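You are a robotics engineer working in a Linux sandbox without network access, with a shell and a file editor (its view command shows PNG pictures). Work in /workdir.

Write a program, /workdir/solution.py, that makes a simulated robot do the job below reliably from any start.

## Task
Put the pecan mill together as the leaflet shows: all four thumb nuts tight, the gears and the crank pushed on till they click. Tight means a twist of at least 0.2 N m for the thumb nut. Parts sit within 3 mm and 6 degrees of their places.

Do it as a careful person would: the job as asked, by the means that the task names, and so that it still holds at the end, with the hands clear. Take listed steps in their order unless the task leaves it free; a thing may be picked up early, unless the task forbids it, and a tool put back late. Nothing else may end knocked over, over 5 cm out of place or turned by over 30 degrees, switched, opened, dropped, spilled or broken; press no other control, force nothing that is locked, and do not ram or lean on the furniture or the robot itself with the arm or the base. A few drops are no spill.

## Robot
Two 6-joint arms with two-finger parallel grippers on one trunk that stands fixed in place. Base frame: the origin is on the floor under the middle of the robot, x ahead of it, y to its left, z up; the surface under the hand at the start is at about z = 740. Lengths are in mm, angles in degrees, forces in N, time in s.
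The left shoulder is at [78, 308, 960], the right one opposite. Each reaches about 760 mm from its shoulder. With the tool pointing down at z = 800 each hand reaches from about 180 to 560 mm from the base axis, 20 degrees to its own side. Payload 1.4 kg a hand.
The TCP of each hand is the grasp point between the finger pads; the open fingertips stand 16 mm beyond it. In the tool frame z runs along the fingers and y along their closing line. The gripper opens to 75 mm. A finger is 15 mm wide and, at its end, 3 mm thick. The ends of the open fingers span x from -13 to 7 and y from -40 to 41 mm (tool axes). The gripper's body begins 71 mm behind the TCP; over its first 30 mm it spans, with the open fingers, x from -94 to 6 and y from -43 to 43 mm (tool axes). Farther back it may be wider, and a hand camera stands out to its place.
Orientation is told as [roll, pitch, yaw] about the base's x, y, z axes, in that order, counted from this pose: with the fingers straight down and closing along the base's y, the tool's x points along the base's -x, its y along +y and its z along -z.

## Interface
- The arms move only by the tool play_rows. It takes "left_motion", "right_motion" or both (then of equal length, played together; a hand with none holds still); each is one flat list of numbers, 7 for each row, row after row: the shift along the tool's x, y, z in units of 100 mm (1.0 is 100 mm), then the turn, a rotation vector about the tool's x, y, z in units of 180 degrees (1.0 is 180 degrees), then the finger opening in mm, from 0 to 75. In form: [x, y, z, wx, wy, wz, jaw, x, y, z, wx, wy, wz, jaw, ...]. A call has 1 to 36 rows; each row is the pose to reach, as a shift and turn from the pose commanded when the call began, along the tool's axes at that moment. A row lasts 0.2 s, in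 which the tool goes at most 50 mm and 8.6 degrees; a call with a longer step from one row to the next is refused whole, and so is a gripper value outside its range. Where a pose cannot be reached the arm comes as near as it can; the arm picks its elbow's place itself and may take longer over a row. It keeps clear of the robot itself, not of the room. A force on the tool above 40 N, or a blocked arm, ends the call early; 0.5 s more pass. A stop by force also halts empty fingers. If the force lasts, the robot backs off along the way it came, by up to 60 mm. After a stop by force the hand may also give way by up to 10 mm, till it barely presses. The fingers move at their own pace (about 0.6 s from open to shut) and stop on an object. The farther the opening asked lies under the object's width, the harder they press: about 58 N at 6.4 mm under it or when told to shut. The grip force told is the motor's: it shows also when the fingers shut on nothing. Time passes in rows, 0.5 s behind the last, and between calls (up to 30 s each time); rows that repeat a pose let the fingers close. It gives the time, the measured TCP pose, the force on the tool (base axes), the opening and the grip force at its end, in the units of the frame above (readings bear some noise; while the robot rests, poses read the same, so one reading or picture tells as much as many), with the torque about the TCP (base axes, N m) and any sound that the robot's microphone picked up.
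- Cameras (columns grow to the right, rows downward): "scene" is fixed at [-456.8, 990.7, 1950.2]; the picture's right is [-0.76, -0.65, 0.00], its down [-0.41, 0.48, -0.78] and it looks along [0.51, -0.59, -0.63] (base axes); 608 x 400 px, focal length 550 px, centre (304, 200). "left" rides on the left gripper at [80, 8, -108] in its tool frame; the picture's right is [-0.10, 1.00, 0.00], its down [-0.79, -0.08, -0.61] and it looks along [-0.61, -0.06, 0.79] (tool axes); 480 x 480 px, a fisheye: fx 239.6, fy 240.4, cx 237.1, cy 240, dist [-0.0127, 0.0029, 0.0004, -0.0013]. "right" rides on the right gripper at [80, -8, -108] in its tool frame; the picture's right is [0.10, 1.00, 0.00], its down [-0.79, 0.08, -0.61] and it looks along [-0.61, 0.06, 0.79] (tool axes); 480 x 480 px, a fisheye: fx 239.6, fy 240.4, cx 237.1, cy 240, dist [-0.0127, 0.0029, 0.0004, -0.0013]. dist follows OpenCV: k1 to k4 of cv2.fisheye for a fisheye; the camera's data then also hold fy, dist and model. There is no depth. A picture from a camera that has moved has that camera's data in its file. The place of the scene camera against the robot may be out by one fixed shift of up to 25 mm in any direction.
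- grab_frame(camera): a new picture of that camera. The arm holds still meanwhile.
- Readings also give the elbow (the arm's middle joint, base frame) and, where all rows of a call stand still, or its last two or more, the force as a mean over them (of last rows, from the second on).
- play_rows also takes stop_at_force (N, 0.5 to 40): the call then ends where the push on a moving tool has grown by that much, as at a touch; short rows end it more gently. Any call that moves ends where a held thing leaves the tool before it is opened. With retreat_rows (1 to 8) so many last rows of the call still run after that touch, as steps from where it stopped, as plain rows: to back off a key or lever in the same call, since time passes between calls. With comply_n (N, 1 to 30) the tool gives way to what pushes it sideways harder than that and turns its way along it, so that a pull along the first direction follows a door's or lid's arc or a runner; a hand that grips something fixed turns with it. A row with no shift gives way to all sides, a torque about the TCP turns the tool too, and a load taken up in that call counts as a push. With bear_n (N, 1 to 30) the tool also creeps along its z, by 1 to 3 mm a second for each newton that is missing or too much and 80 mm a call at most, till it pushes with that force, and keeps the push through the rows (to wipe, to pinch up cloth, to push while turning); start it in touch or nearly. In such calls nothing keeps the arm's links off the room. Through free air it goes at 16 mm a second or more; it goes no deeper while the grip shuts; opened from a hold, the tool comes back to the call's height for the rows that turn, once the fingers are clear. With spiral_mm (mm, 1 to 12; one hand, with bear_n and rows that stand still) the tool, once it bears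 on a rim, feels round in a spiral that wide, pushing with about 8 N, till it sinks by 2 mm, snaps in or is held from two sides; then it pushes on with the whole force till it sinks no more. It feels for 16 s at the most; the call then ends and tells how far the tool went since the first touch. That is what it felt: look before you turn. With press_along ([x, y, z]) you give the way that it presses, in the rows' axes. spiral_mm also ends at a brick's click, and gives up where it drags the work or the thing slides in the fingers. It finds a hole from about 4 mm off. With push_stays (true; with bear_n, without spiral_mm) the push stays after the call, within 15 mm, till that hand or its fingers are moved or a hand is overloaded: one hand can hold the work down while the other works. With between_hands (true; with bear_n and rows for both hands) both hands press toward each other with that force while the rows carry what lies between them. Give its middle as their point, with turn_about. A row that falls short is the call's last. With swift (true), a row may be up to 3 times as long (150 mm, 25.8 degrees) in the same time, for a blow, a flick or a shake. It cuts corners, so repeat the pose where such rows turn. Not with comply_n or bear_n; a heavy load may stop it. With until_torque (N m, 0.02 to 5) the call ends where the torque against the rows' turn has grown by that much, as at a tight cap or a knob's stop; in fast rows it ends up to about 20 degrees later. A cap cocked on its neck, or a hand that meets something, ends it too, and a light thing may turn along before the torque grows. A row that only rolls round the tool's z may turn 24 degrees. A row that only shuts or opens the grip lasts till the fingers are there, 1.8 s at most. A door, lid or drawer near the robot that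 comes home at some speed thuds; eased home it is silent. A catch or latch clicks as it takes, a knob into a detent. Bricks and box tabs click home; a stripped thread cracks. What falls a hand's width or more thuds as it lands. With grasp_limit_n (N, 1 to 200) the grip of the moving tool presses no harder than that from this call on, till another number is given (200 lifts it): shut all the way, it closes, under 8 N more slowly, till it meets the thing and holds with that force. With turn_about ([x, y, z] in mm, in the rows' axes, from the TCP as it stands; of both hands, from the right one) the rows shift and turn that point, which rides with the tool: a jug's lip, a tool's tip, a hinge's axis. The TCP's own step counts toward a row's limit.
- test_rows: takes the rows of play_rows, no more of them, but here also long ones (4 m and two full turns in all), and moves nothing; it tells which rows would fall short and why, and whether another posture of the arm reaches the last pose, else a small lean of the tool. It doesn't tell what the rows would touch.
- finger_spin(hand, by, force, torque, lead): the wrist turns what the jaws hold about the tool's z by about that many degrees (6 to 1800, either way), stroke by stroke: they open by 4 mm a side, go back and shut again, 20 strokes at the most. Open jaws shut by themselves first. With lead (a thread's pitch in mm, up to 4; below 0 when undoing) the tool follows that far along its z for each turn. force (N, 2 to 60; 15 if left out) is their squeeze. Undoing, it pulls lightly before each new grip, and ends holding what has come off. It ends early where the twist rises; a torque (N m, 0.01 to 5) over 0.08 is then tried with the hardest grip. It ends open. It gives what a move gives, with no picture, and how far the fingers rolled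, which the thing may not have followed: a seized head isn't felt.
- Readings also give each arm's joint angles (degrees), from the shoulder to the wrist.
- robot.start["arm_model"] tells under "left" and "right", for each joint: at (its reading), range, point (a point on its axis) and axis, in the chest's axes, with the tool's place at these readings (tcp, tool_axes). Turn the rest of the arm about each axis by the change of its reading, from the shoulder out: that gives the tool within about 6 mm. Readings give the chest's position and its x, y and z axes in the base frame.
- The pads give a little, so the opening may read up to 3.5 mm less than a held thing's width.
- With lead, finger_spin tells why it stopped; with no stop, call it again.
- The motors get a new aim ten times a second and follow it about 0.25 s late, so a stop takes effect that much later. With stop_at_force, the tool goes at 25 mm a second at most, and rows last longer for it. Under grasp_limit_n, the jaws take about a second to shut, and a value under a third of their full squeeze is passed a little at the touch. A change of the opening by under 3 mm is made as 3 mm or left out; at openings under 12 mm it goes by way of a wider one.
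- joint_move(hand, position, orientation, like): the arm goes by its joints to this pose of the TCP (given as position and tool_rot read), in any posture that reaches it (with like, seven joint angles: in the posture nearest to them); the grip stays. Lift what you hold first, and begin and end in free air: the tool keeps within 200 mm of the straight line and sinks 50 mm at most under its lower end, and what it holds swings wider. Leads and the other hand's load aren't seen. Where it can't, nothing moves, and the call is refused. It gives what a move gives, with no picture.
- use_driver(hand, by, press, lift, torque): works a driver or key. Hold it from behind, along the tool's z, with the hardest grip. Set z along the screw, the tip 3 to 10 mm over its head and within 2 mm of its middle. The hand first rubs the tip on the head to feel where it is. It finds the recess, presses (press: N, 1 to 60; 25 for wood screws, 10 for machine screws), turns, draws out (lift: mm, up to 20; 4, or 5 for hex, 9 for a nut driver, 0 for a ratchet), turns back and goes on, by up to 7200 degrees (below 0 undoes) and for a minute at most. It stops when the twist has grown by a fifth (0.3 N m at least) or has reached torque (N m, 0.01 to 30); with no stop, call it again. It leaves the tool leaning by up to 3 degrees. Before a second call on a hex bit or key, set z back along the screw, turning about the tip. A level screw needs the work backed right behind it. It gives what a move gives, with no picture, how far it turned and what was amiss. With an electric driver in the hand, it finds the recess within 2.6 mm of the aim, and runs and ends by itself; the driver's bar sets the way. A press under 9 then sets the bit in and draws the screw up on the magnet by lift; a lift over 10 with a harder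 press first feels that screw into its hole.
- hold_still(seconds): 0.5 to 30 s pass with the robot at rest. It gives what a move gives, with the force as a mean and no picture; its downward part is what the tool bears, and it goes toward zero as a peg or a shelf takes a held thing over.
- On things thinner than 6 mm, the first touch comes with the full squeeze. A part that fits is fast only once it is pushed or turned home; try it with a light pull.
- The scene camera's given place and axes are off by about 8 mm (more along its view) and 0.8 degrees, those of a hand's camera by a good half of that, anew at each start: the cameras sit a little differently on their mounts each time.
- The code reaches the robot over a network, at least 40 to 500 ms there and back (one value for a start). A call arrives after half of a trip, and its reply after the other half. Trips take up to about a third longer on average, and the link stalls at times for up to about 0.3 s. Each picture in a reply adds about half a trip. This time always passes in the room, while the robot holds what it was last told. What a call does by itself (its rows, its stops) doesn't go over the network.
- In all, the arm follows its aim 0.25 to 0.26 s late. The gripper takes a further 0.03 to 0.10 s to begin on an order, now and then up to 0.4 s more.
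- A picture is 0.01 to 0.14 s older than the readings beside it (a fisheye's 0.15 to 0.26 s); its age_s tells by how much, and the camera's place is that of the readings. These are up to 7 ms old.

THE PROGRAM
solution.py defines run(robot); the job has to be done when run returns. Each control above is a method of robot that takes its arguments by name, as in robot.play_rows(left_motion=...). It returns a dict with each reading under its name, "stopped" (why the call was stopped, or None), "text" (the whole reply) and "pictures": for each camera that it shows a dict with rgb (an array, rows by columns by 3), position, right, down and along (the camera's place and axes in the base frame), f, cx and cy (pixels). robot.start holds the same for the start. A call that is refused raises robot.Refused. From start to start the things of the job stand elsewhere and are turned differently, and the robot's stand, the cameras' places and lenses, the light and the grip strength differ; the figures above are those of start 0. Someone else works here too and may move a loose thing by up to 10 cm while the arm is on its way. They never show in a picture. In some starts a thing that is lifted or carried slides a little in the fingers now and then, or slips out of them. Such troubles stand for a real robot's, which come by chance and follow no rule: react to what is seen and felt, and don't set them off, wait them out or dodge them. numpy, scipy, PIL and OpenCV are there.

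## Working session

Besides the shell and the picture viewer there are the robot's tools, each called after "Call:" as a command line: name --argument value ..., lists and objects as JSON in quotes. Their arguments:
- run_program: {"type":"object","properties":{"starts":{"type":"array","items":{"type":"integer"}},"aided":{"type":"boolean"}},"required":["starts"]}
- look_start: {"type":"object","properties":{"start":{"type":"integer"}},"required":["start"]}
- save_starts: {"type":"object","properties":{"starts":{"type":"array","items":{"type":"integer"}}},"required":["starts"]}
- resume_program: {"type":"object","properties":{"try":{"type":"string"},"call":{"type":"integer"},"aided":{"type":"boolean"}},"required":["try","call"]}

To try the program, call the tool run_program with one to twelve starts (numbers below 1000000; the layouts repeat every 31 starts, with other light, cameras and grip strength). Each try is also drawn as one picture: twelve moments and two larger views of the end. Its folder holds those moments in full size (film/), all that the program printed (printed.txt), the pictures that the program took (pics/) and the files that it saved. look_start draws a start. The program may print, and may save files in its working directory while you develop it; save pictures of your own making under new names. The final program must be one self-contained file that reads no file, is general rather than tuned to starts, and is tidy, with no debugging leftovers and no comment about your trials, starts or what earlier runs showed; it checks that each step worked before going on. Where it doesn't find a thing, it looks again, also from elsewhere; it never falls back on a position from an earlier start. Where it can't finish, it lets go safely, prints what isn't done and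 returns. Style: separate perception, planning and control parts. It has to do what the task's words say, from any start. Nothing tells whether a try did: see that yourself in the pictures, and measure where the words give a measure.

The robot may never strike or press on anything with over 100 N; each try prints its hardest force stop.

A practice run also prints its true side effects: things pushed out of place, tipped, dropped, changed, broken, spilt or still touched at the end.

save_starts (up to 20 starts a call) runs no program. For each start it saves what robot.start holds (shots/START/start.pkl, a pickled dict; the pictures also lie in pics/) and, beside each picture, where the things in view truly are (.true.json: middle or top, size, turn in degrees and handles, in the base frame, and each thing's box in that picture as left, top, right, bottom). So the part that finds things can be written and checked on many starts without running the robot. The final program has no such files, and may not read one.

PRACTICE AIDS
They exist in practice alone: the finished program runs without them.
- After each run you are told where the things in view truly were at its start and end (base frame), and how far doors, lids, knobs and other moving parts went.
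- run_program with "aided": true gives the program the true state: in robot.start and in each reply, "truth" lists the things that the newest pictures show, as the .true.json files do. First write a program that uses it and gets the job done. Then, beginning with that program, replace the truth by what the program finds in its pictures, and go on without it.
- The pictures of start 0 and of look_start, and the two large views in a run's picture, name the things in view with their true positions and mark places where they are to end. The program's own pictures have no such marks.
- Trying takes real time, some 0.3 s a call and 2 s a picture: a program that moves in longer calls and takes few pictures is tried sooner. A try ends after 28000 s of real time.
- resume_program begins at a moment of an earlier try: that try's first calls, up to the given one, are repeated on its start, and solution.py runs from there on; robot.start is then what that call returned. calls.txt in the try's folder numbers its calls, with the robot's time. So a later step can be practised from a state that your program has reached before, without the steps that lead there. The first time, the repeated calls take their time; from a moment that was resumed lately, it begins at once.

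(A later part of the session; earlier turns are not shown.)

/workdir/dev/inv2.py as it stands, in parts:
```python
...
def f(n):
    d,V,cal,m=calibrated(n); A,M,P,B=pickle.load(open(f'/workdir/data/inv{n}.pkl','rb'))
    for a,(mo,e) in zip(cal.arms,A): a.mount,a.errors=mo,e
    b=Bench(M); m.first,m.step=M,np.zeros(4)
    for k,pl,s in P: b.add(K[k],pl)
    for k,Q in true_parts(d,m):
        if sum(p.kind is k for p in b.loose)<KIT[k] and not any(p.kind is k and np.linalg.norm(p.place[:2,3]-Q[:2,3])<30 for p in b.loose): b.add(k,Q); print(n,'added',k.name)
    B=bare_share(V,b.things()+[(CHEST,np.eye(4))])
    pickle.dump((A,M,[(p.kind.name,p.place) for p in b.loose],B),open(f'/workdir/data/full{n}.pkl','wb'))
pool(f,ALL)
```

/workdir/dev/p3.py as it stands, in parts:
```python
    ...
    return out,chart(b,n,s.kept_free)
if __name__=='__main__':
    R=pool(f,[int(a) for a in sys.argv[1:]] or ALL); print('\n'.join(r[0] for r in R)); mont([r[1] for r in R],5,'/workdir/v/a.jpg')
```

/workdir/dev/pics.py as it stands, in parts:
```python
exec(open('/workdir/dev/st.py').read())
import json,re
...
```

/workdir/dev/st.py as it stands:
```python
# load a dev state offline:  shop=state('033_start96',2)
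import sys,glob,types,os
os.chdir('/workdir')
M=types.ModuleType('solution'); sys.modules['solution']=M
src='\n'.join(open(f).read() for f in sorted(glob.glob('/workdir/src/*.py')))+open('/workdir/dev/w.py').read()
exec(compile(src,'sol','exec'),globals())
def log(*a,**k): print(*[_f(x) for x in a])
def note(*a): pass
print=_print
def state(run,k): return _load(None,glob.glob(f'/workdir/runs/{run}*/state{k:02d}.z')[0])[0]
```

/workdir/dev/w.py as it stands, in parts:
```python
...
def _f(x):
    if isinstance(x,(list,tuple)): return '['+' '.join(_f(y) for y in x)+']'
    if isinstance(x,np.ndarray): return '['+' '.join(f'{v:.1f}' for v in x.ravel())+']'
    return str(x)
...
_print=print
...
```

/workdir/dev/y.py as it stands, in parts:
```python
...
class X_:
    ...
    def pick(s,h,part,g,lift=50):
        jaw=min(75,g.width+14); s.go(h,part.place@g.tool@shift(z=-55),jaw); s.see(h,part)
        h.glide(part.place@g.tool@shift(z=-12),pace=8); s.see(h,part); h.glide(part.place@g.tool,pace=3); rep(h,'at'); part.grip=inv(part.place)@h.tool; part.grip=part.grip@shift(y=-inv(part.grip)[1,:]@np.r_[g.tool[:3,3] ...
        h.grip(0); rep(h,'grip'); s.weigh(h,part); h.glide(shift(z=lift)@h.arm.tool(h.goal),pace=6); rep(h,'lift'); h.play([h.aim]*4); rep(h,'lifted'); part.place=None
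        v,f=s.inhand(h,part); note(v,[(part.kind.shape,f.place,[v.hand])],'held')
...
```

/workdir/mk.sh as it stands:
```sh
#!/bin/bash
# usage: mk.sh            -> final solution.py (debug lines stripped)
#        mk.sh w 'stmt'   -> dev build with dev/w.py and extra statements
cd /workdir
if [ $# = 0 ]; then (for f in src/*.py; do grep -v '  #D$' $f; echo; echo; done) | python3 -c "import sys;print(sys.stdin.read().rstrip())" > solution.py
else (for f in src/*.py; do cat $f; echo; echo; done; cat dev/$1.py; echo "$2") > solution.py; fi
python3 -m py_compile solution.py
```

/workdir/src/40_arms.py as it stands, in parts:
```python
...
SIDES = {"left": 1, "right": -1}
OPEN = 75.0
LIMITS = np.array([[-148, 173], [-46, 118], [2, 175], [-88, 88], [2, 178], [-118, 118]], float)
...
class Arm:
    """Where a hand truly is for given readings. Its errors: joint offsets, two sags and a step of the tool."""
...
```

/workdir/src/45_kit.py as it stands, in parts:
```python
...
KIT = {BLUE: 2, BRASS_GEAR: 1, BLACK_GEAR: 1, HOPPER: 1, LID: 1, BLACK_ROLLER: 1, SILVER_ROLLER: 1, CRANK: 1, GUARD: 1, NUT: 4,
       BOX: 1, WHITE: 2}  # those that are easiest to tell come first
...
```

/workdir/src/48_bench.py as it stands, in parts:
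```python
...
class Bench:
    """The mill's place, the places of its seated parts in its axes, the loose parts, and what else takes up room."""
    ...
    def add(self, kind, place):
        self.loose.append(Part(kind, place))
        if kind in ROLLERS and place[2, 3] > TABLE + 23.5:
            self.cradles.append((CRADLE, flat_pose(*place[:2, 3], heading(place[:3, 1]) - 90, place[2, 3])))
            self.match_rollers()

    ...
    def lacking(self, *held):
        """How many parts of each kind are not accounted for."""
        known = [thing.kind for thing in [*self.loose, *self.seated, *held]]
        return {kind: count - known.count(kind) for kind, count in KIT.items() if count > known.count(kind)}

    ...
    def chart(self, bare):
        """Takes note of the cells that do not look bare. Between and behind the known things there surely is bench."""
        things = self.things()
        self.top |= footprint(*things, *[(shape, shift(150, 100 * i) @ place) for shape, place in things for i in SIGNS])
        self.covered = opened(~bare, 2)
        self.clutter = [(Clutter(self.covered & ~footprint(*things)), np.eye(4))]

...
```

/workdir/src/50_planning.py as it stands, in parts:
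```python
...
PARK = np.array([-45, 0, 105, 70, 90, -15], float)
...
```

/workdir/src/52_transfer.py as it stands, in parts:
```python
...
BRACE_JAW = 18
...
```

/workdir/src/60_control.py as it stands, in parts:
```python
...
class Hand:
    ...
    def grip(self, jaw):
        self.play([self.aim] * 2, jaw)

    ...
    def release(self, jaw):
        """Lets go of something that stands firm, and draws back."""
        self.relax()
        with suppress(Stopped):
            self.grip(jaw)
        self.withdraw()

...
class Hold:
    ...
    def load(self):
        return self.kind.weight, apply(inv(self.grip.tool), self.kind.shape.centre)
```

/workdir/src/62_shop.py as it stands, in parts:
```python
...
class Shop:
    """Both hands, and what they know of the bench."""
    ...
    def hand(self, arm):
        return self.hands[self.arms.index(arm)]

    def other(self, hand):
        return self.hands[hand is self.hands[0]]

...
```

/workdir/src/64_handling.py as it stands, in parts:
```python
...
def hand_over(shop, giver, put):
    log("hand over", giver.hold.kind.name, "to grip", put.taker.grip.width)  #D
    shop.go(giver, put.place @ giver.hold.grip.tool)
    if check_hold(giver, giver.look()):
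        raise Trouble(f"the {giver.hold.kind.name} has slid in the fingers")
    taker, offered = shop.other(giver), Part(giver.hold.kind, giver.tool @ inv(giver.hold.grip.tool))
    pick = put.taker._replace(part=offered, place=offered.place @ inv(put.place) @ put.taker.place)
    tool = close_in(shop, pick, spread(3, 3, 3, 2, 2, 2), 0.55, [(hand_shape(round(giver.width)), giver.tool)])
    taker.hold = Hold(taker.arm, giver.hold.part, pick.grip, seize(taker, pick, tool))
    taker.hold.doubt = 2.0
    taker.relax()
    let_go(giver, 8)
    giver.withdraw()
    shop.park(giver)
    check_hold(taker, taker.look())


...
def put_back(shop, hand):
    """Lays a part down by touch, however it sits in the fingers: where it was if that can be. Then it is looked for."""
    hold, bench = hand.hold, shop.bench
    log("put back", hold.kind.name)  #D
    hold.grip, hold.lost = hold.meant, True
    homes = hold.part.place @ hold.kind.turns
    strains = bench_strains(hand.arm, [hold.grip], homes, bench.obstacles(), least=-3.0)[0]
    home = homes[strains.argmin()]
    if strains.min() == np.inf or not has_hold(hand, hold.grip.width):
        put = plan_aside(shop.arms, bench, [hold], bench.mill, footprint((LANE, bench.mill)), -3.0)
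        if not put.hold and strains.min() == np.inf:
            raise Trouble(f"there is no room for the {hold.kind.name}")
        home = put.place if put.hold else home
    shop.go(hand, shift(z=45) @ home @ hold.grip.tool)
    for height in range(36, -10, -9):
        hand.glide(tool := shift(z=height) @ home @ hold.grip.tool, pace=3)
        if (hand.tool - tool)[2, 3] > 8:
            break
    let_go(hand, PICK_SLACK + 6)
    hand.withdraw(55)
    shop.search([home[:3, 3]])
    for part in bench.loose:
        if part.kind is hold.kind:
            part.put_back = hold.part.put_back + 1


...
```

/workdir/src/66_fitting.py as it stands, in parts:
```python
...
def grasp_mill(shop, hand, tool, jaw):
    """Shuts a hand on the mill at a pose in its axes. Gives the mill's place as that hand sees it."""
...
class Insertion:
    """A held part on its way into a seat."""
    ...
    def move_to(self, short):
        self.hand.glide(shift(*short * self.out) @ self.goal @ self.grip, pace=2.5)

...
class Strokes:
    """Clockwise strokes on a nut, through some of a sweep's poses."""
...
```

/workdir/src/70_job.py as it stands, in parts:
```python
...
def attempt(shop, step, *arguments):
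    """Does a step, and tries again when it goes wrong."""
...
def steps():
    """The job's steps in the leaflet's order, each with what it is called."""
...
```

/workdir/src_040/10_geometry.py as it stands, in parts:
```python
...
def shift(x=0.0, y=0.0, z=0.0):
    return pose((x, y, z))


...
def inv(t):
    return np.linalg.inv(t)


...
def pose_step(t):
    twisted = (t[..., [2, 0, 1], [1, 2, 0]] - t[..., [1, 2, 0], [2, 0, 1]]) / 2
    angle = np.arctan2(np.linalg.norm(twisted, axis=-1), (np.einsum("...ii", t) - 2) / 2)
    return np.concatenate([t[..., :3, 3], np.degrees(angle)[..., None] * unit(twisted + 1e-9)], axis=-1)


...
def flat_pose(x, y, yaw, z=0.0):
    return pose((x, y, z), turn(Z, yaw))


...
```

```bash
cd /workdir; cat dev/dat.py | head -30; cat > dev/dry.py <<'EOF'
# kinematic dry run of the real control flow with perfect perception:  dry.py [n...]
exec(open('/workdir/dev/st.py').read())
import pickle
K={k.name:k for k in KIT}; OUT=[]; RNG=np.random.default_rng(int(os.environ.get('SEED',0)))
def log(*a,trace=False):
    if a[0] in('take','lay','hand over','rake','shove','drag','put back','TROUBLE','insert','FAILED'): OUT.append(' '.join(_f(x) for x in a[:5 if a[0] in('shove','take') else 3 if a[0] in ('lay','rake') else 2]).replace('.0',''))
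    if a[0]=='  braces' and a[1]==0: OUT.append('NOBRACE')
def print(*a): pass
class L:
    heard=''; clicked=False
class FH(Hand):
    def __init__(s,name,arm): s.name,s.side,s.jaw,s.hold,s.arm=name,SIDES[name],OPEN,None,arm; s.aim=s.goal=s.j=PARK.copy(); s.trim=np.zeros(6); s.bumps=[]; s.w=OPEN; s.stop=6
    joints=property(lambda s:s.j); width=property(lambda s:s.w)
    def read(s,w): return np.zeros(3)
    def play(s,aims,jaw=None):
        s.j=s.aim=np.clip(s.goal,LIMITS[:,0],LIMITS[:,1])
        if jaw is not None: s.jaw=float(np.ravel(jaw)[-1]); s.w=s.jaw or s.stop
    def look(s): return types.SimpleNamespace(arm=s.arm)
def sight_part(view,kind,place,things,doubt): return place,1.3
_seize=seize
def seize(hand,pick,tool): hand.stop=pick.grip.width; m=_seize(hand,pick,tool); return m+np.r_[RNG.normal(0,1.2,3),0,RNG.normal(0,1),0]
def feel_down(hand,pick,tool): return tool
def check_hold(hand,view): return False
def look_from_aside(*a): pass
def confirm(*a): pass
def look_at_seat(shop,view,seat,wanted): return shop.bench.mill,pose_step(inv(wanted)@shop.bench.seated[seat])
Shop.look_at_mill=lambda s,h,v,a=3,b=1: s.bench.mill@(flat_pose(*RNG.normal(0,2.5,2),RNG.normal(0,1.5)) if a==8 else shift(*RNG.normal(0,1.5,3)))
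Insertion.feel_in=lambda s:(s.move_to(0),True)[1]; Insertion.is_captive=lambda s:True
def press_against(shop,ins,brace):
    h=shop.other(ins.hand)
    if brace is not None: grasp_mill(shop,h,brace,BRACE_JAW); h.release(BRACE_JAW)
    shop.link.clicked=True
_put=put_in
def put_in(shop,seat): shop.link.clicked=False; _put(shop,seat)
Strokes.run_down=lambda s:setattr(s,'turned',6.5); Strokes.tighten=lambda s:True
_rake=plan_rake; PEND=[]
def plan_rake(arms,b,part):
    r=_rake(arms,b,part)
    if r: PEND.append((part.kind,shift(*.8*r.step)@part.place))
    return r
_pb=put_back
def put_back(shop,hand): PEND.append((hand.hold.kind,hand.hold.part.place)); _pb(shop,hand)
_rec=recover
def recover(shop,t,c):
    if isinstance(t,PartAstray): PEND.append((t.part.kind,t.part.place))
    _rec(shop,t,c)
def _search(s,spots,views=None):
    while PEND:
        k,p=PEND.pop()
        if k in s.lacking(): s.bench.add(k,p)
Shop.search=_search
def true_seat(*a): return ''
def one(n):
    A,M,P,B=pickle.load(open(f'/workdir/data/full{n}.pkl','rb')); arms=[Arm(s,a[0]) for s,a in zip((1,-1),A)]
    for a,(mo,e) in zip(arms,A): a.errors=e
    b=Bench(M)
    for k,pl in P: b.add(K[k],pl)
    b.chart(B>.5); OUT.clear(); PEND.clear()
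    for k,c in b.lacking().items():
        OUT.append(f'LACK {k.name}')
    s=object.__new__(Shop); s.link=L(); s.hands=[FH(nm,a) for nm,a in zip(SIDES,arms)]; s.arms=arms; s.bench=b; s.chance=np.random.default_rng(0)
    s.calibration=types.SimpleNamespace(doubt=lambda v,p:0); t=time.process_time(); fails=0
    for name,step,*args in list(steps())[1:]:
        if step in(put_in,screw_down) and args[0] not in b.seated and args[0].kind in s.lacking() and not any(p.kind is args[0].kind for p in b.loose): b.seated[args[0]]=args[0].place; continue
        try: attempt(s,step,*args)
        except Trouble as e:
            log('FAILED',name); fails+=1; break
        except Exception: OUT.append('CRASH '+traceback.format_exc()[-400:]); fails+=1; break
    open(f'/workdir/data/dry{n}.txt','w').write('\n'.join(OUT)); c=lambda w:sum(o.startswith(w) for o in OUT)
    _print(n,'FAIL'*fails,f"take {c('take')} meet {c('hand over')} drag {c('drag')} rake {c('rake')} t{time.process_time()-t:.0f}",[o[8:60] if o[0]=='T' else o for o in OUT if o.startswith(('TROUBLE','FAILED','CRASH','NOBRACE','LACK'))][:6],flush=True)
if __name__=='__main__':
    import multiprocessing as mp
    with mp.Pool(int(os.environ.get('J',2))) as p: p.map(one,[int(a) for a in sys.argv[1:]] or range(62,93),1)
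EOF
OMP_NUM_THREADS=1 timeout 500 python3 dev/dry.py 78 68
```

```text
exec(open('/workdir/dev/lib.py').read())
def unpack(p): return dict(p,rgb=cv2.imdecode(p['rgb'],1))
def data(n):
    d=pickle.load(open(f'/workdir/data/{n}.pkl','rb')); d['start']['pictures']={k:unpack(v) for k,v in d['start']['pictures'].items()}
    for l in d['log']: l['pic']=unpack(l['pic'])
    return d
def read_pose(r,n): return pose(r[n+'_position'],Rotation.from_euler('xyz',r[n+'_tool_rot'],degrees=True).as_matrix()*(-1,1,-1))
def views_of(d):
    st=d['start']; arms={n:Arm(SIDES[n],inv(read_pose(st,n))@camera_pose(st['pictures'][n])) for n in SIDES}
    V=[]
    for n in SIDES: v=View(st['pictures'][n],arms[n],st[n+'_grip_width']); v.tag='start'; V.append(v)
    for l in d['log']: v=View(l['pic'],arms[l['hand']],l['width']); v.tag=l['tag']; V.append(v)
    return list(arms.values()),V
def true_mill(d):
    f=[t for t in d['things'] if 'mill frame' in t['name']][0]; return flat_pose(*f['centre'][:2],f['yaw'],740)@shift(0,4,0)
def _safe(a):
    import traceback
    try: return _F(a)
    except Exception: return f'{a} '+traceback.format_exc()[-500:]
def pool(f,items):
    global _F; _F=f
    import multiprocessing as mp
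    cv2.setNumThreads(1)
    with mp.get_context('fork').Pool(2) as P: return P.map(_safe,items,1)
ALL=list(range(64,95))
import os
def calibrated(n,fresh=False):
    d=data(n); arms,V=views_of(d); cal=Calibration(arms); fn=f'/workdir/data/cal{n}.pkl'
    if fresh or not os.path.exists(fn):
        for a in arms: a.mount=inv(max([fit_mount(v) for v in V if v.arm is a and v.tag in('start','park')],key=lambda f:f.score).place)
68  take 25 meet 3 drag 2 rake 0 t45 ['the right arm is too short', 'the right arm is too short']
78  take 26 meet 3 drag 2 rake 0 t75 []
```

```bash
cd /workdir; ./mk.sh w 'DEV.limit=4800; DEV.patience=30; DEV.drops=4'; rm -rf src_041; cp -r src src_041; (J=1 OMP_NUM_THREADS=1 nice -n 19 python3 dev/dry.py > /tmp/dry.out 2>&1 &)
```

```text
(no output)
```

Call:
run_program --starts '[131,132,133,134,135,136,137,138,139,140,141,142]' --aided true

```text
start 131: the program ran to its end; ended at 4810 s after 1864 calls; force stops 0; side effects: mill nut3 on the floor; mill nut2 is still touched; picture: runs/041_start131/film.png
truly, at the start (base frame, mm): mill frame middle [440.0, 85.0, 824.0], turned -179.0 degrees; catch box middle [496.0, 269.0, 762.0], turned -96.0 degrees; white bearing middle [332.0, 424.0, 752.0], turned -93.0 degrees; blue bearing middle [412.0, 519.0, 757.0], turned 144.0 degrees; white bearing middle [310.0, 104.0, 752.0], turned 85.0 degrees; blue bearing middle [378.0, 246.0, 757.0], turned -26.0 degrees; black roller middle [714.0, 317.0, 769.0], turned -120.0 degrees; silver roller middle [672.0, 263.0, 769.0], turned -120.0 degrees; hopper middle [585.0, -86.0, 770.0], turned 163.0 degrees; finger guard middle [365.0, -312.0, 762.0], turned 53.0 degrees; hopper lid middle [526.0, -362.0, 758.0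], turned -97.0 degrees; black gear middle [465.0, -219.0, 750.0], turned 65.0 degrees; brass gear middle [406.0, -108.0, 750.0], turned 50.0 degrees; crank middle [345.0, -211.0, 751.0], turned -2.0 degrees; thumb nut middle [661.0, 155.0, 748.0], turned -141.0 degrees; thumb nut middle [635.0, -339.0, 748.0], turned -139.0 degrees
truly, at the end (base frame, mm): mill frame middle [482.0, 80.0, 824.0], turned -90.0 degrees; catch box middle [464.0, 80.0, 770.0], turned -90.0 degrees; white bearing middle [531.0, 80.0, 842.0], turned 90.0 degrees; white bearing middle [442.0, 80.0, 842.0], turned -90.0 degrees; blue bearing middle [442.0, 80.0, 872.0], turned 90.0 degrees; black roller middle [478.0, 100.0, 854.0], turned 90.0 degrees; silver roller middle [468.0, 60.0, 854.0], turned -90.0 degrees; hopper middle [487.0, 80.0, 920.0], turned 90.0 degrees; finger guard middle [456.0, -309.0, 755.0], turned -138.0 degrees; hopper lid middle [526.0, -362.0, 758.0], turned -97.0 degrees; black gear middle [437.0, -271.0, 754.0], turned -152.0 degrees; brass gear middle [406.0, -108.0, 750.0], turned 50.0 degrees; crank middle [345.0, -211.0, 751.0], turned -2.0 degrees; thumb nut middle [530.0, 155.0, 903.0], turned 175.0 degrees; thumb nut middle [531.0, 7.0, 903.0], turned -104.0 degrees; thumb nut middle [442.0, 154.0, 904.0], turned -120.0 degrees
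DROPTEST
DEVSTOP

start 132: the program ran to its end; ended at 4159 s after 1620 calls; force stops 0; side effects: none; picture: runs/041_start132/film.png
truly, at the start (base frame, mm): mill frame middle [640.0, 110.0, 824.0], turned -81.0 degrees; catch box middle [413.0, 304.0, 762.0], turned 86.0 degrees; white bearing middle [629.0, 448.0, 752.0], turned -75.0 degrees; blue bearing middle [545.0, 326.0, 757.0], turned -178.0 degrees; white bearing middle [480.0, 415.0, 758.0], turned -90.0 degrees; blue bearing middle [489.0, 515.0, 757.0], turned 75.0 degrees; black roller middle [694.0, 358.0, 769.0], turned -84.0 degrees; silver roller middle [692.0, 289.0, 769.0], turned -84.0 degrees; hopper middle [634.0, -132.0, 770.0], turned -87.0 degrees; finger guard middle [418.0, -316.0, 762.0], turned 59.0 degrees; hopper lid middle [672.0, -342.0, 758.0], turned 20.0 degrees; black gear middle [437.0, 217.0, 750.0], turned -69.0 degrees; brass gear middle [488.0, 127.0, 750.0], turned 18.0 degrees; crank middle [392.0, 24.0, 751.0], turned 6.0 degrees; thumb nut middle [361.0, 216.0, 748.0], turned -10.0 degrees; thumb nut middle [429.0, -240.0, 748.0], turned 108.0 degrees
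truly, at the end (base frame, mm): mill frame middle [474.0, 81.0, 824.0], turned -87.0 degrees; catch box middle [456.0, 81.0, 770.0], turned -87.0 degrees; blue bearing middle [435.0, 79.0, 872.0], turned -87.0 degrees; silver roller middle [464.0, 60.0, 854.0], turned 93.0 degrees; hopper middle [480.0, 80.0, 920.0], turned -87.0 degrees; finger guard middle [481.0, 80.0, 917.0], turned 94.0 degrees; hopper lid middle [481.0, 81.0, 961.0], turned 93.0 degrees; black gear middle [414.0, 98.0, 854.0], turned -88.0 degrees; brass gear middle [517.0, -81.0, 750.0], turned 42.0 degrees; crank middle [382.0, 56.0, 826.0], turned -87.0 degrees; thumb nut middle [519.0, 157.0, 903.0], turned -151.0 degrees; thumb nut middle [527.0, 10.0, 909.0], turned -52.0 degrees; thumb nut middle [440.0, 5.0, 903.0], turned -72.0 degrees; thumb nut middle [431.0, 152.0, 903.0], turned -38.0 degrees; tasting dish middle [460.0, -535.0, 749.0], turned -90.0 degrees; tasting dish middle [460.0, -630.0, 749.0], turned -90.0 degrees
FAILED tightening the thumb nut the thumb nut does not come tight
FAILED putting the brass gear in the fingers have missed the brass gear
The mill is put together.

start 133: the program ran to its end; ended at 4808 s after 1778 calls; force stops 0; side effects: none; picture: runs/041_start133/film.png
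truly, at the start (base frame, mm): mill frame middle [534.0, 10.0, 824.0], turned -1.0 degrees; catch box middle [417.0, 168.0, 762.0], turned 94.0 degrees; white bearing middle [530.0, 144.0, 752.0], turned 87.0 degrees; blue bearing middle [551.0, 428.0, 757.0], turned -46.0 degrees; white bearing middle [394.0, 66.0, 752.0], turned -95.0 degrees; blue bearing middle [465.0, 453.0, 757.0], turned 28.0 degrees; black roller middle [684.0, 270.0, 769.0], turned -83.0 degrees; silver roller middle [684.0, 201.0, 769.0], turned -83.0 degrees; hopper middle [594.0, -173.0, 770.0], turned -90.0 degrees; finger guard middle [446.0, -385.0, 762.0], turned -40.0 degrees; hopper lid middle [447.0, -152.0, 758.0], turned -122.0 degrees; black gear middle [456.0, -270.0, 750.0], turned -40.0 degrees; brass gear middle [317.0, 17.0, 750.0], turned 171.0 degrees; crank middle [564.0, -458.0, 751.0], turned 25.0 degrees; thumb nut middle [686.0, 124.0, 748.0], turned -95.0 degrees; thumb nut middle [388.0, -31.0, 748.0], turned 143.0 degrees
truly, at the end (base frame, mm): mill frame middle [428.0, -71.0, 807.0], turned -35.0 degrees; catch box middle [398.0, -111.0, 828.0], turned -35.0 degrees; white bearing middle [439.0, -54.0, 844.0], turned 145.0 degrees; blue bearing middle [456.0, -30.0, 842.0], turned -35.0 degrees; silver roller middle [462.0, -56.0, 816.0], turned 100.0 degrees; hopper middle [483.0, 6.0, 796.0], turned -35.0 degrees; finger guard middle [446.0, -385.0, 762.0], turned -40.0 degrees; hopper lid middle [533.0, -284.0, 758.0], turned -102.0 degrees; black gear middle [431.0, -31.0, 864.0], turned 89.0 degrees; brass gear middle [317.0, 17.0, 750.0], turned 171.0 degrees; crank middle [564.0, -458.0, 751.0], turned 25.0 degrees; thumb nut middle [413.0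, 38.0, 841.0], turned 9.0 degrees; thumb nut middle [411.0, 34.0, 754.0], turned 144.0 degrees; thumb nut middle [535.0, -47.0, 841.0], turned -32.0 degrees; tasting dish middle [410.0, -635.0, 749.0], turned -90.0 degrees; tasting dish middle [410.0, -730.0, 749.0], turned -90.0 degrees
FAILED putting the black gear in the black gear is not to be found
DEVSTOP

start 134: the program ran to its end; ended at 2936 s after 1127 calls; force stops 0; side effects: none; picture: runs/041_start134/film.png
truly, at the start (base frame, mm): mill frame middle [515.0, 170.0, 824.0], turned 11.0 degrees; catch box middle [403.0, 360.0, 762.0], turned 80.0 degrees; white bearing middle [552.0, 438.0, 752.0], turned -6.0 degrees; blue bearing middle [335.0, 221.0, 757.0], turned 47.0 degrees; white bearing middle [275.0, 442.0, 752.0], turned -92.0 degrees; blue bearing middle [542.0, 584.0, 757.0], turned 95.0 degrees; black roller middle [677.0, 420.0, 769.0], turned -104.0 degrees; silver roller middle [652.0, 356.0, 769.0], turned -104.0 degrees; hopper middle [560.0, -74.0, 770.0], turned 98.0 degrees; finger guard middle [304.0, -325.0, 762.0], turned 62.0 degrees; hopper lid middle [529.0, -281.0, 758.0], turned -45.0 degrees; black gear middle [333.0, -87.0, 750.0], turned 30.0 degrees; brass gear middle [282.0, -158.0, 750.0], turned -146.0 degrees; crank middle [445.0, 13.0, 751.0], turned -174.0 degrees; thumb nut middle [354.0, 78.0, 748.0], turned 87.0 degrees; thumb nut middle [405.0, -169.0, 748.0], turned 164.0 degrees
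truly, at the end (base frame, mm): mill frame middle [435.0, 182.0, 824.0], turned 42.0 degrees; white bearing middle [401.0, 219.0, 842.0], turned -138.0 degrees; blue bearing middle [401.0, 219.0, 872.0], turned 42.0 degrees; black roller middle [422.0, 167.0, 854.0], turned 43.0 degrees; silver roller middle [458.0, 188.0, 854.0], turned 42.0 degrees; hopper middle [432.0, 185.0, 920.0], turned 42.0 degrees; finger guard middle [431.0, 186.0, 917.0], turned 42.0 degrees; hopper lid middle [529.0, -281.0, 758.0], turned -45.0 degrees; thumb nut middle [406.0, 104.0, 903.0], turned 29.0 degrees; thumb nut middle [516.0, 203.0, 903.0], turned 145.0 degrees; thumb nut middle [347.0, 169.0, 903.0], turned 108.0 degrees; thumb nut middle [457.0, 268.0, 903.0], turned -21.0 degrees; tasting dish middle [360.0, -485.0, 749.0], turned -90.0 degrees; tasting dish middle [360.0, -580.0, 749.0], turned -90.0 degrees; bearing rack middle [405.0, 465.0, 747.0], turned -90.0 degrees; tasting dish middle [460.0, -489.0, 749.0], turned -90.0 degrees
FAILED putting the hopper lid in the hopper lid is not where it was
The mill is put together.

start 135: the program ran to its end; ended at 4804 s after 1634 calls; force stops 0; side effects: mill nut0 on the floor; picture: runs/041_start135/film.png
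truly, at the start (base frame, mm): mill frame middle [526.0, -18.0, 824.0], turned -75.0 degrees; catch box middle [306.0, 139.0, 762.0], turned -13.0 degrees; white bearing middle [403.0, -24.0, 752.0], turned 85.0 degrees; blue bearing middle [320.0, -53.0, 757.0], turned 100.0 degrees; white bearing middle [394.0, 78.0, 752.0], turned -93.0 degrees; blue bearing middle [401.0, 354.0, 757.0], turned -29.0 degrees; black roller middle [604.0, 248.0, 769.0], turned -94.0 degrees; hopper middle [596.0, -261.0, 770.0], turned -88.0 degrees; finger guard middle [325.0, -311.0, 762.0], turned -79.0 degrees; hopper lid middle [433.0, -278.0, 758.0], turned -153.0 degrees; black gear middle [444.0, -186.0, 750.0], turned -96.0 degrees; brass gear middle [389.0, -576.0, 750.0], turned -52.0 degrees; crank middle [295.0, -227.0, 751.0], turned -35.0 degrees; thumb nut middle [333.0, -151.0, 748.0], turned -120.0 degrees; thumb nut middle [515.0, -525.0, 748.0], turned 38.0 degrees; thumb nut middle [400.0, -377.0, 748.0], turned 137.0 degrees
truly, at the end (base frame, mm): mill frame middle [486.0, -36.0, 824.0], turned -104.0 degrees; catch box middle [469.0, -32.0, 770.0], turned -104.0 degrees; white bearing middle [449.0, -26.0, 842.0], turned -104.0 degrees; blue bearing middle [448.0, -26.0, 872.0], turned -103.0 degrees; black roller middle [487.0, -14.0, 854.0], turned 76.0 degrees; silver roller middle [470.0, -52.0, 854.0], turned 77.0 degrees; hopper middle [491.0, -37.0, 920.0], turned -105.0 degrees; finger guard middle [584.0, -518.0, 755.0], turned -88.0 degrees; hopper lid middle [433.0, -278.0, 758.0], turned -153.0 degrees; black gear middle [498.0, -288.0, 759.0], turned -88.0 degrees; brass gear middle [389.0, -576.0, 750.0], turned -52.0 degrees; crank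 middle [295.0, -227.0, 751.0], turned -35.0 degrees; thumb nut middle [466.0, 45.0, 903.0], turned 35.0 degrees; thumb nut middle [517.0, -119.0, 903.0], turned 117.0 degrees; thumb nut middle [551.0, 25.0, 903.0], turned 25.0 degrees; bearing rack middle [405.0, 265.0, 747.0], turned -90.0 degrees
DROPTEST
DEVSTOP

start 136: the program ran to its end; ended at 4802 s after 1958 calls; force stops 0; side effects: mill crank is still touched; picture: runs/041_start136/film.png
truly, at the start (base frame, mm): mill frame middle [521.0, 165.0, 824.0], turned -161.0 degrees; catch box middle [399.0, 365.0, 762.0], turned -85.0 degrees; white bearing middle [416.0, 578.0, 752.0], turned -86.0 degrees; blue bearing middle [471.0, 286.0, 757.0], turned 1.0 degrees; white bearing middle [679.0, 502.0, 752.0], turned -26.0 degrees; blue bearing middle [295.0, 383.0, 757.0], turned -81.0 degrees; black roller middle [615.0, 395.0, 769.0], turned -65.0 degrees; silver roller middle [636.0, 329.0, 769.0], turned -65.0 degrees; hopper middle [515.0, -88.0, 770.0], turned -84.0 degrees; finger guard middle [528.0, -245.0, 762.0], turned 3.0 degrees; hopper lid middle [395.0, -303.0, 758.0], turned -137.0 degrees; black gear middle [349.0, 10.0, 750.0], turned -165.0 degrees; brass gear middle [293.0, 280.0, 750.0], turned -154.0 degrees; crank middle [328.0, -148.0, 763.0], turned -85.0 degrees; thumb nut middle [411.0, -19.0, 748.0], turned 85.0 degrees; thumb nut middle [646.0, 18.0, 748.0], turned 30.0 degrees
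truly, at the end (base frame, mm): mill frame middle [467.0, 85.0, 824.0], turned -99.0 degrees; catch box middle [449.0, 90.0, 770.0], turned -99.0 degrees; blue bearing middle [516.0, 77.0, 855.0], turned -99.0 degrees; white bearing middle [427.0, 91.0, 842.0], turned -99.0 degrees; blue bearing middle [429.0, 91.0, 873.0], turned -99.0 degrees; black roller middle [467.0, 105.0, 848.0], turned -100.0 degrees; silver roller middle [452.0, 67.0, 850.0], turned -102.0 degrees; hopper middle [471.0, 83.0, 920.0], turned -100.0 degrees; finger guard middle [525.0, -238.0, 762.0], turned 1.0 degrees; hopper lid middle [401.0, -301.0, 758.0], turned -136.0 degrees; black gear middle [406.0, 114.0, 860.0], turned 116.0 degrees; brass gear middle [296.0, 264.0, 750.0], turned 42.0 degrees; crank middle [352.0, -25.0, 902.0], turned 136.0 degrees; thumb nut middle [503.0, 4.0, 903.0], turned 71.0 degrees; thumb nut middle [440.0, 164.0, 903.0], turned -94.0 degrees; thumb nut middle [416.0, 18.0, 903.0], turned -35.0 degrees
DROPTEST
The white bearing has been felt to go in; no picture shows it there, and none elsewhere.
The black gear holds against a pull, but no click has been heard.
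FAILED putting the brass gear in the fingers have missed the brass gear
DEVSTOP

start 137: the program ran to its end; ended at 4806 s after 1646 calls; force stops 0; side effects: mill frame is still touched; picture: runs/041_start137/film.png
truly, at the start (base frame, mm): mill frame middle [503.0, 101.0, 824.0], turned -92.0 degrees; catch box middle [409.0, 279.0, 762.0], turned 84.0 degrees; white bearing middle [451.0, 537.0, 752.0], turned -77.0 degrees; blue bearing middle [668.0, 392.0, 757.0], turned -146.0 degrees; white bearing middle [437.0, 402.0, 758.0], turned -88.0 degrees; blue bearing middle [602.0, 499.0, 757.0], turned 91.0 degrees; black roller middle [719.0, 288.0, 769.0], turned -73.0 degrees; silver roller middle [730.0, 220.0, 769.0], turned -73.0 degrees; hopper middle [593.0, -171.0, 770.0], turned -84.0 degrees; finger guard middle [335.0, -264.0, 762.0], turned -39.0 degrees; hopper lid middle [432.0, -384.0, 758.0], turned -138.0 degrees; black gear middle [372.0, 100.0, 750.0], turned -151.0 degrees; brass gear middle [409.0, -241.0, 750.0], turned 90.0 degrees; crank middle [374.0, -65.0, 751.0], turned -34.0 degrees; thumb nut middle [379.0, 184.0, 748.0], turned -14.0 degrees; thumb nut middle [628.0, 83.0, 748.0], turned 8.0 degrees
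truly, at the end (base frame, mm): mill frame middle [529.0, 177.0, 824.0], turned -99.0 degrees; catch box middle [511.0, 181.0, 770.0], turned -99.0 degrees; white bearing middle [491.0, 183.0, 842.0], turned 81.0 degrees; blue bearing middle [490.0, 183.0, 872.0], turned -99.0 degrees; black roller middle [528.0, 197.0, 855.0], turned 81.0 degrees; silver roller middle [514.0, 159.0, 855.0], turned -99.0 degrees; hopper middle [534.0, 176.0, 920.0], turned -98.0 degrees; finger guard middle [335.0, -264.0, 762.0], turned -39.0 degrees; hopper lid middle [432.0, -384.0, 758.0], turned -138.0 degrees; black gear middle [407.0, 27.0, 750.0], turned -174.0 degrees; brass gear middle [375.0, -219.0, 750.0], turned 77.0 degrees; crank middle [361.0, 112.0, 751.0], turned 47.0 degrees; thumb nut middle [566.0, 96.0, 903.0], turned 64.0 degrees; thumb nut middle [503.0, 256.0, 903.0], turned 4.0 degrees; thumb nut middle [620.0, 12.0, 752.0], turned -27.0 degrees; roller rest middle [727.0, 254.0, 756.0], turned -62.0 degrees
DEVSTOP

start 138: the program ran to its end; ended at 2850 s after 1111 calls; force stops 0; side effects: none; picture: runs/041_start138/film.png
truly, at the start (base frame, mm): mill frame middle [389.0, -102.0, 824.0], turned 0.0 degrees; catch box middle [314.0, 87.0, 762.0], turned 137.0 degrees; white bearing middle [275.0, 386.0, 752.0], turned 41.0 degrees; blue bearing middle [543.0, 308.0, 757.0], turned -108.0 degrees; white bearing middle [571.0, -7.0, 752.0], turned -96.0 degrees; blue bearing middle [450.0, 133.0, 757.0], turned -105.0 degrees; black roller middle [575.0, 202.0, 769.0], turned -85.0 degrees; silver roller middle [572.0, 134.0, 769.0], turned -85.0 degrees; hopper middle [523.0, -287.0, 770.0], turned -80.0 degrees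; finger guard middle [395.0, -318.0, 762.0], turned 74.0 degrees; hopper lid middle [454.0, -546.0, 758.0], turned 24.0 degrees; black gear middle [251.0, -162.0, 750.0], turned 6.0 degrees; brass gear middle [261.0, -291.0, 750.0], turned 62.0 degrees; crank middle [386.0, -412.0, 751.0], turned -19.0 degrees; thumb nut middle [545.0, -101.0, 748.0], turned 103.0 degrees; thumb nut middle [331.0, -264.0, 748.0], turned -176.0 degrees
truly, at the end (base frame, mm): mill frame middle [408.0, -78.0, 824.0], turned -43.0 degrees; catch box middle [394.0, -90.0, 770.0], turned -43.0 degrees; white bearing middle [381.0, -107.0, 842.0], turned -43.0 degrees; blue bearing middle [381.0, -107.0, 872.0], turned -44.0 degrees; black roller middle [392.0, -67.0, 854.0], turned 137.0 degrees; hopper middle [411.0, -73.0, 920.0], turned -43.0 degrees; hopper lid middle [412.0, -73.0, 961.0], turned 47.0 degrees; black gear middle [353.0, -109.0, 854.0], turned 138.0 degrees; brass gear middle [381.0, -135.0, 854.0], turned 137.0 degrees; crank middle [357.0, -159.0, 826.0], turned -43.0 degrees; thumb nut middle [387.0, 8.0, 903.0], turned -1.0 degrees; thumb nut middle [327.0, -56.0, 903.0], turned 92.0 degrees; thumb nut middle [435.0, -157.0, 903.0], turned 90.0 degrees; thumb nut middle [495.0, -93.0, 903.0], turned -118.0 degrees; end cap middle [310.0, 573.0, 757.0], turned -90.0 degrees; wing nut middle [310.0, 620.0, 758.0], turned 0.0 degrees
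The mill is put together.

start 139: the program ran to its end; ended at 3577 s after 1430 calls; force stops 1, the hardest at 45 N; side effects: none; picture: runs/041_start139/film.png
truly, at the start (base frame, mm): mill frame middle [571.0, 47.0, 824.0], turned -88.0 degrees; catch box middle [379.0, 138.0, 762.0], turned 150.0 degrees; white bearing middle [661.0, 400.0, 752.0], turned 119.0 degrees; blue bearing middle [349.0, 358.0, 757.0], turned -123.0 degrees; white bearing middle [422.0, 430.0, 752.0], turned 11.0 degrees; blue bearing middle [466.0, 170.0, 757.0], turned -88.0 degrees; black roller middle [639.0, 283.0, 769.0], turned -97.0 degrees; silver roller middle [622.0, 217.0, 769.0], turned -97.0 degrees; hopper middle [567.0, -250.0, 770.0], turned -100.0 degrees; finger guard middle [359.0, -3.0, 762.0], turned 53.0 degrees; hopper lid middle [535.0, -476.0, 758.0], turned 73.0 degrees; black gear middle [446.0, -46.0, 750.0], turned -42.0 degrees; brass gear middle [329.0, -111.0, 750.0], turned 28.0 degrees; crank middle [432.0, -310.0, 751.0], turned -97.0 degrees; thumb nut middle [684.0, 10.0, 748.0], turned 3.0 degrees; thumb nut middle [722.0, -41.0, 748.0], turned 72.0 degrees
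truly, at the end (base frame, mm): mill frame middle [476.0, 113.0, 824.0], turned -89.0 degrees; catch box middle [362.0, -278.0, 769.0], turned 140.0 degrees; silver roller middle [465.0, 93.0, 854.0], turned -90.0 degrees; hopper middle [482.0, 112.0, 920.0], turned -89.0 degrees; finger guard middle [359.0, -3.0, 762.0], turned 53.0 degrees; hopper lid middle [535.0, -476.0, 758.0], turned 73.0 degrees; black gear middle [435.0, -65.0, 750.0], turned -26.0 degrees; brass gear middle [329.0, -111.0, 750.0], turned 28.0 degrees; crank middle [412.0, -313.0, 751.0], turned -77.0 degrees; thumb nut middle [756.0, 2.0, 752.0], turned -165.0 degrees; thumb nut middle [722.0, -41.0, 748.0], turned 72.0 degrees; thumb nut middle [342.0, -337.0, 750.0], turned 42.0 degrees; end cap middle [410.0, 623.0, 757.0], turned -90.0 degrees; wing nut middle [410.0, 670.0, 758.0], turned 0.0 degrees; bearing rack middle [455.0, 315.0, 747.0], turned -90.0 degrees; parts board middle [410.0, 725.0, 748.0], turned -90.0 degrees
FAILED putting the catch box in the catch box is not where it was
FAILED sliding the catch box home the fingers have missed the catch box
The thumb nut has been felt to go in; no picture shows it there, and none elsewhere.
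FAILED tightening the thumb nut the right arm stopped: stopped in row 35 (right hand): the arm was blocked; the 
Giving up: the right arm stopped: stopped in row 35 (right hand): the arm was blocked; the commanded pose is now the measured one. Not done: tightening the thum

start 140: the program ran to its end; ended at 3885 s after 1635 calls; force stops 0; side effects: none; picture: runs/041_start140/film.png
truly, at the start (base frame, mm): mill frame middle [526.0, 61.0, 824.0], turned 100.0 degrees; catch box middle [348.0, 85.0, 762.0], turned 144.0 degrees; white bearing middle [483.0, 258.0, 752.0], turned -107.0 degrees; blue bearing middle [586.0, 445.0, 757.0], turned -5.0 degrees; white bearing middle [377.0, 212.0, 752.0], turned -94.0 degrees; blue bearing middle [589.0, 412.0, 757.0], turned -176.0 degrees; black roller middle [675.0, 311.0, 769.0], turned -69.0 degrees; silver roller middle [691.0, 244.0, 769.0], turned -69.0 degrees; hopper middle [532.0, -191.0, 770.0], turned -100.0 degrees; finger guard middle [423.0, -349.0, 762.0], turned 125.0 degrees; hopper lid middle [544.0, -462.0, 758.0], turned 24.0 degrees; black gear middle [410.0, -117.0, 750.0], turned -175.0 degrees; brass gear middle [336.0, -58.0, 750.0], turned 95.0 degrees; crank middle [310.0, -176.0, 751.0], turned 29.0 degrees; thumb nut middle [406.0, -59.0, 748.0], turned 175.0 degrees; thumb nut middle [540.0, -363.0, 748.0], turned 104.0 degrees
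truly, at the end (base frame, mm): mill frame middle [457.0, -2.0, 824.0], turned -119.0 degrees; catch box middle [441.0, 6.0, 770.0], turned -119.0 degrees; white bearing middle [500.0, -25.0, 842.0], turned -119.0 degrees; blue bearing middle [501.0, -26.0, 872.0], turned -119.0 degrees; black roller middle [464.0, 18.0, 854.0], turned 61.0 degrees; silver roller middle [437.0, -13.0, 854.0], turned 61.0 degrees; hopper middle [461.0, -5.0, 920.0], turned -119.0 degrees; finger guard middle [423.0, -349.0, 762.0], turned 125.0 degrees; hopper lid middle [679.0, -509.0, 758.0], turned 0.0 degrees; black gear middle [414.0, 45.0, 854.0], turned -119.0 degrees; brass gear middle [394.0, 10.0, 854.0], turned 61.0 degrees; crank middle [310.0, -176.0, 751.0], turned 29.0 degrees; thumb nut middle [464.0, -91.0, 903.0], turned 124.0 degrees; thumb nut middle [536.0, 39.0, 903.0], turned -108.0 degrees; thumb nut middle [459.0, 81.0, 903.0], turned -108.0 degrees; thumb nut middle [387.0, -48.0, 903.0], turned 54.0 degrees
FAILED putting the crank in the fingers have missed the crank
FAILED putting the finger guard in the fingers have missed the finger guard
FAILED putting the hopper lid in the hopper lid is not where it was
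Giving up: the hopper lid is not where it was. Not done: putting the hopper lid in.

start 141: the program ran to its end; ended at 4805 s after 1825 calls; force stops 2, the hardest at 40 N; side effects: none; picture: runs/041_start141/film.png
truly, at the start (base frame, mm): mill frame middle [420.0, 161.0, 824.0], turned -93.0 degrees; catch box middle [612.0, 241.0, 762.0], turned 166.0 degrees; white bearing middle [459.0, 569.0, 752.0], turned -4.0 degrees; blue bearing middle [477.0, 291.0, 757.0], turned 3.0 degrees; white bearing middle [597.0, 484.0, 752.0], turned -172.0 degrees; blue bearing middle [273.0, 299.0, 757.0], turned 14.0 degrees; black roller middle [521.0, 415.0, 769.0], turned -90.0 degrees; silver roller middle [513.0, 347.0, 769.0], turned -90.0 degrees; hopper middle [509.0, -72.0, 770.0], turned -91.0 degrees; finger guard middle [326.0, -14.0, 762.0], turned -72.0 degrees; hopper lid middle [521.0, -356.0, 758.0], turned -61.0 degrees; black gear middle [246.0, 28.0, 750.0], turned 97.0 degrees; brass gear middle [252.0, 225.0, 750.0], turned 127.0 degrees; crank middle [246.0, -238.0, 751.0], turned -29.0 degrees; thumb nut middle [324.0, -177.0, 748.0], turned -180.0 degrees; thumb nut middle [314.0, -309.0, 748.0], turned -87.0 degrees
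truly, at the end (base frame, mm): mill frame middle [476.0, 125.0, 824.0], turned -90.0 degrees; catch box middle [458.0, 123.0, 770.0], turned -90.0 degrees; hopper middle [482.0, 124.0, 920.0], turned -90.0 degrees; finger guard middle [326.0, -14.0, 762.0], turned -72.0 degrees; hopper lid middle [521.0, -356.0, 758.0], turned -61.0 degrees; black gear middle [258.0, 47.0, 750.0], turned 144.0 degrees; brass gear middle [417.0, 105.0, 854.0], turned 90.0 degrees; crank middle [375.0, -112.0, 751.0], turned 25.0 degrees; thumb nut middle [526.0, 198.0, 903.0], turned 160.0 degrees; thumb nut middle [437.0, 51.0, 903.0], turned 49.0 degrees; thumb nut middle [525.0, 50.0, 903.0], turned -81.0 degrees; bearing rack middle [355.0, 465.0, 747.0], turned -90.0 degrees; tasting dish middle [410.0, -489.0, 749.0], turned -90.0 degrees; tasting dish middle [298.0, -496.0, 749.0], turned -86.0 degrees; roller rest middle [527.0, 380.0, 756.0], turned -91.0 degrees; leaflet middle [741.0, -73.0, 873.0], turned -101.0 degrees
FAILED putting the black gear in the left hand finds no way
DEVSTOP

start 142: the program ran to its end; ended at 3341 s after 1199 calls; force stops 0; side effects: none; picture: runs/041_start142/film.png
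truly, at the start (base frame, mm): mill frame middle [438.0, 116.0, 824.0], turned -88.0 degrees; catch box middle [331.0, 307.0, 762.0], turned -83.0 degrees; white bearing middle [226.0, 378.0, 752.0], turned 118.0 degrees; blue bearing middle [296.0, 177.0, 757.0], turned -135.0 degrees; white bearing middle [296.0, 530.0, 752.0], turned -22.0 degrees; blue bearing middle [632.0, 212.0, 757.0], turned -54.0 degrees; black roller middle [562.0, 398.0, 769.0], turned -100.0 degrees; silver roller middle [541.0, 332.0, 769.0], turned -100.0 degrees; hopper middle [534.0, -148.0, 770.0], turned -97.0 degrees; finger guard middle [352.0, -166.0, 762.0], turned 104.0 degrees; hopper lid middle [438.0, -335.0, 758.0], turned -3.0 degrees; black gear middle [377.0, -242.0, 750.0], turned -119.0 degrees; brass gear middle [415.0, -74.0, 750.0], turned 34.0 degrees; crank middle [305.0, -340.0, 751.0], turned -68.0 degrees; thumb nut middle [235.0, -9.0, 748.0], turned 24.0 degrees; thumb nut middle [310.0, 105.0, 748.0], turned -70.0 degrees
truly, at the end (base frame, mm): mill frame middle [485.0, 92.0, 824.0], turned -91.0 degrees; catch box middle [467.0, 92.0, 770.0], turned -91.0 degrees; blue bearing middle [446.0, 92.0, 872.0], turned 88.0 degrees; hopper middle [491.0, 92.0, 920.0], turned -91.0 degrees; finger guard middle [492.0, 91.0, 917.0], turned 179.0 degrees; hopper lid middle [492.0, 93.0, 961.0], turned 89.0 degrees; black gear middle [426.0, 113.0, 854.0], turned 88.0 degrees; brass gear middle [425.0, 73.0, 854.0], turned 89.0 degrees; crank middle [391.0, 75.0, 826.0], turned -91.0 degrees; thumb nut middle [532.0, 16.0, 903.0], turned -84.0 degrees; thumb nut middle [536.0, 164.0, 903.0], turned -50.0 degrees; thumb nut middle [444.0, 19.0, 903.0],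 turned 27.0 degrees; thumb nut middle [448.0, 167.0, 903.0], turned 56.0 degrees; tasting dish middle [310.0, -535.0, 749.0], turned -90.0 degrees; bearing rack middle [355.0, 415.0, 747.0], turned -90.0 degrees; tasting dish middle [310.0, -630.0, 749.0], turned -90.0 degrees
The mill is put together.
```

```bash
cd /workdir; cat /tmp/dry.out | cut -c1-200; for r in runs/041*; do echo "== $r: $(grep TROUBLE $r/log.txt | sed -E 's/^ *[0-9]+ TROUBLE //; s/ @.*//; s/stopped in row [0-9]+ \((left|right) hand\)://; s/; the commanded.*//; s/the //g' | cut -c1-60 | sort | uniq -c | sort -rn | awk '{$1=$1};1' | head -8 | tr '\n' ';')"; done
```

```text
64  take 23 meet 0 drag 1 rake 2 t67 ['NOBRACE']
65  take 22 meet 2 drag 1 rake 1 t58 []
66  take 23 meet 2 drag 1 rake 0 t42 []
67  take 19 meet 0 drag 1 rake 0 t47 []
68  take 25 meet 3 drag 2 rake 0 t46 []
69  take 24 meet 4 drag 1 rake 0 t41 []
70  take 19 meet 2 drag 1 rake 0 t52 []
71  take 22 meet 2 drag 1 rake 0 t33 []
72  take 20 meet 3 drag 1 rake 0 t45 []
73  take 20 meet 2 drag 1 rake 0 t36 []
74  take 21 meet 3 drag 1 rake 0 t38 []
75  take 19 meet 3 drag 1 rake 0 t36 ['LACK thumb nut']
76  take 22 meet 1 drag 1 rake 0 t32 []
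77  take 22 meet 3 drag 2 rake 0 t42 []
78  take 25 meet 3 drag 2 rake 0 t72 []
79  take 20 meet 0 drag 1 rake 0 t30 []
80  take 20 meet 0 drag 1 rake 0 t30 []
81  take 23 meet 2 drag 1 rake 0 t35 []
82  take 20 meet 1 drag 1 rake 0 t27 []
83  take 21 meet 0 drag 1 rake 0 t28 []
84  take 18 meet 3 drag 1 rake 1 t42 ['LACK thumb nut']
85  take 20 meet 2 drag 1 rake 0 t33 []
86  take 20 meet 3 drag 1 rake 0 t53 []
87  take 24 meet 2 drag 1 rake 0 t54 []
88  take 27 meet 3 drag 1 rake 0 t71 []
89  take 21 meet 0 drag 1 rake 0 t42 []
90  take 22 meet 0 drag 1 rake 0 t41 []
91  take 19 meet 3 drag 1 rake 0 t37 []
92  take 19 meet 3 drag 1 rake 0 t41 []
multiprocessing.pool.RemoteTraceback: 
"""
Traceback (most recent call last):
  File "/workdir/dev/dry.py", line 54, in one
    A,M,P,B=pickle.load(open(f'/workdir/data/full{n}.pkl','rb')); arms=[Arm(s,a[0]) for s,a in zip((1,-1),A)]
                        ~~~~^^^^^^^^^^^^^^^^^^^^^^^^^^^^^^^^^^^
FileNotFoundError: [Errno 2] No such file or directory: '/workdir/data/full62.pkl'
"""

The above exception was the direct cause of the following exception:

Traceback (most recent call last):
  File "/workdir/dev/dry.py", line 73, in <module>
    with mp.Pool(int(os.environ.get('J',2))) as p: p.map(one,[int(a) for a in sys.argv[1:]] or range(62,93),1)
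                                                   ~~~~~^^^^^^^^^^^^^^^^^^^^^^^^^^^^^^^^^^^^^^^^^^^^^^^^^^^^^^
FileNotFoundError: [Errno 2] No such file or directory: '/workdir/data/full62.pkl'
== runs/041_start131: 3 left arm stopped: held thing left tool;2 left arm is too short;2 blue bearing has slid in fingers;1 right arm is too short;1 blue bearing is not where it was;
== runs/041_start132: 9 thumb nut does not come tight;7 brass gear is not where it was;2 crank does not click;1 white bearing does not go in;1 thumb nut is not where it was;1 right arm stopped: held thing left tool;1 right arm is too short;1 fingers have missed brass gear;
== runs/041_start133: 6 black gear is not to be found;1 right hand finds no way;1 right arm stopped: out of reach;1 right arm stopped: held thing left tool;1 no hand reaches brass gear's place;1 mill is not where it was;1 left arm stopped: out of reach;
== runs/041_start134: 10 hopper lid is not where it was;2 silver roller has slid in fingers;1 thumb nut lies a little elsewhere;1 right arm is too short;1 left arm stopped: held thing left tool;
== runs/041_start135: 4 thumb nut is not to be found;1 black roller has slid in fingers;1 1206 DROPTROUBLE thumb nut is not where it was;
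== runs/041_start136: 8 fingers have missed brass gear;2 crank does not click;2 black gear sits askew in left hand;1 thumb nut sits askew in right hand;1 thumb nut has not stayed in its place;1 thumb nut does not come tight;1 silver roller is not where it was;1 no hand can bring thumb nut to its place;
== runs/041_start137: 3 white bearing is not where it was;2 no hand can bring thumb nut to its place;2 left arm is too short;1 thumb nut sits askew in right hand;1 right arm stopped: arm was blocked;1 right arm is too short;1 no good grip on thumb nut is to be had;1 left arm stopped: held thing left tool;
== runs/041_start138: 3 black gear sits askew in right hand;1 black roller has slid in fingers;
== runs/041_start139: 7 fingers have missed catch box;6 catch box lies a little elsewhere;6 catch box is not where it was;3 thumb nut is not where it was;3 right arm stopped: arm was blocked;3 hopper lies a little elsewhere;3 fingers have missed hopper;2 right arm stopped: out of reach;
== runs/041_start140: 10 fingers have missed finger guard;10 fingers have missed crank;6 fingers have missed hopper lid;4 hopper lid is not where it was;1 no good grip on catch box is to be had;1 fingers have missed thumb nut;1 catch box is not where it was;
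== runs/041_start141: 5 fingers have missed mill;5 fingers have missed crank;4 left arm stopped: held thing left tool;2 thumb nut lies a little elsewhere;2 left hand finds no way;2 black gear sits askew in left hand;1 thumb nut sits askew in left hand;1 left arm stopped: out of reach;
== runs/041_start142: 3 black gear sits askew in right hand;2 left arm stopped: out of reach;
```

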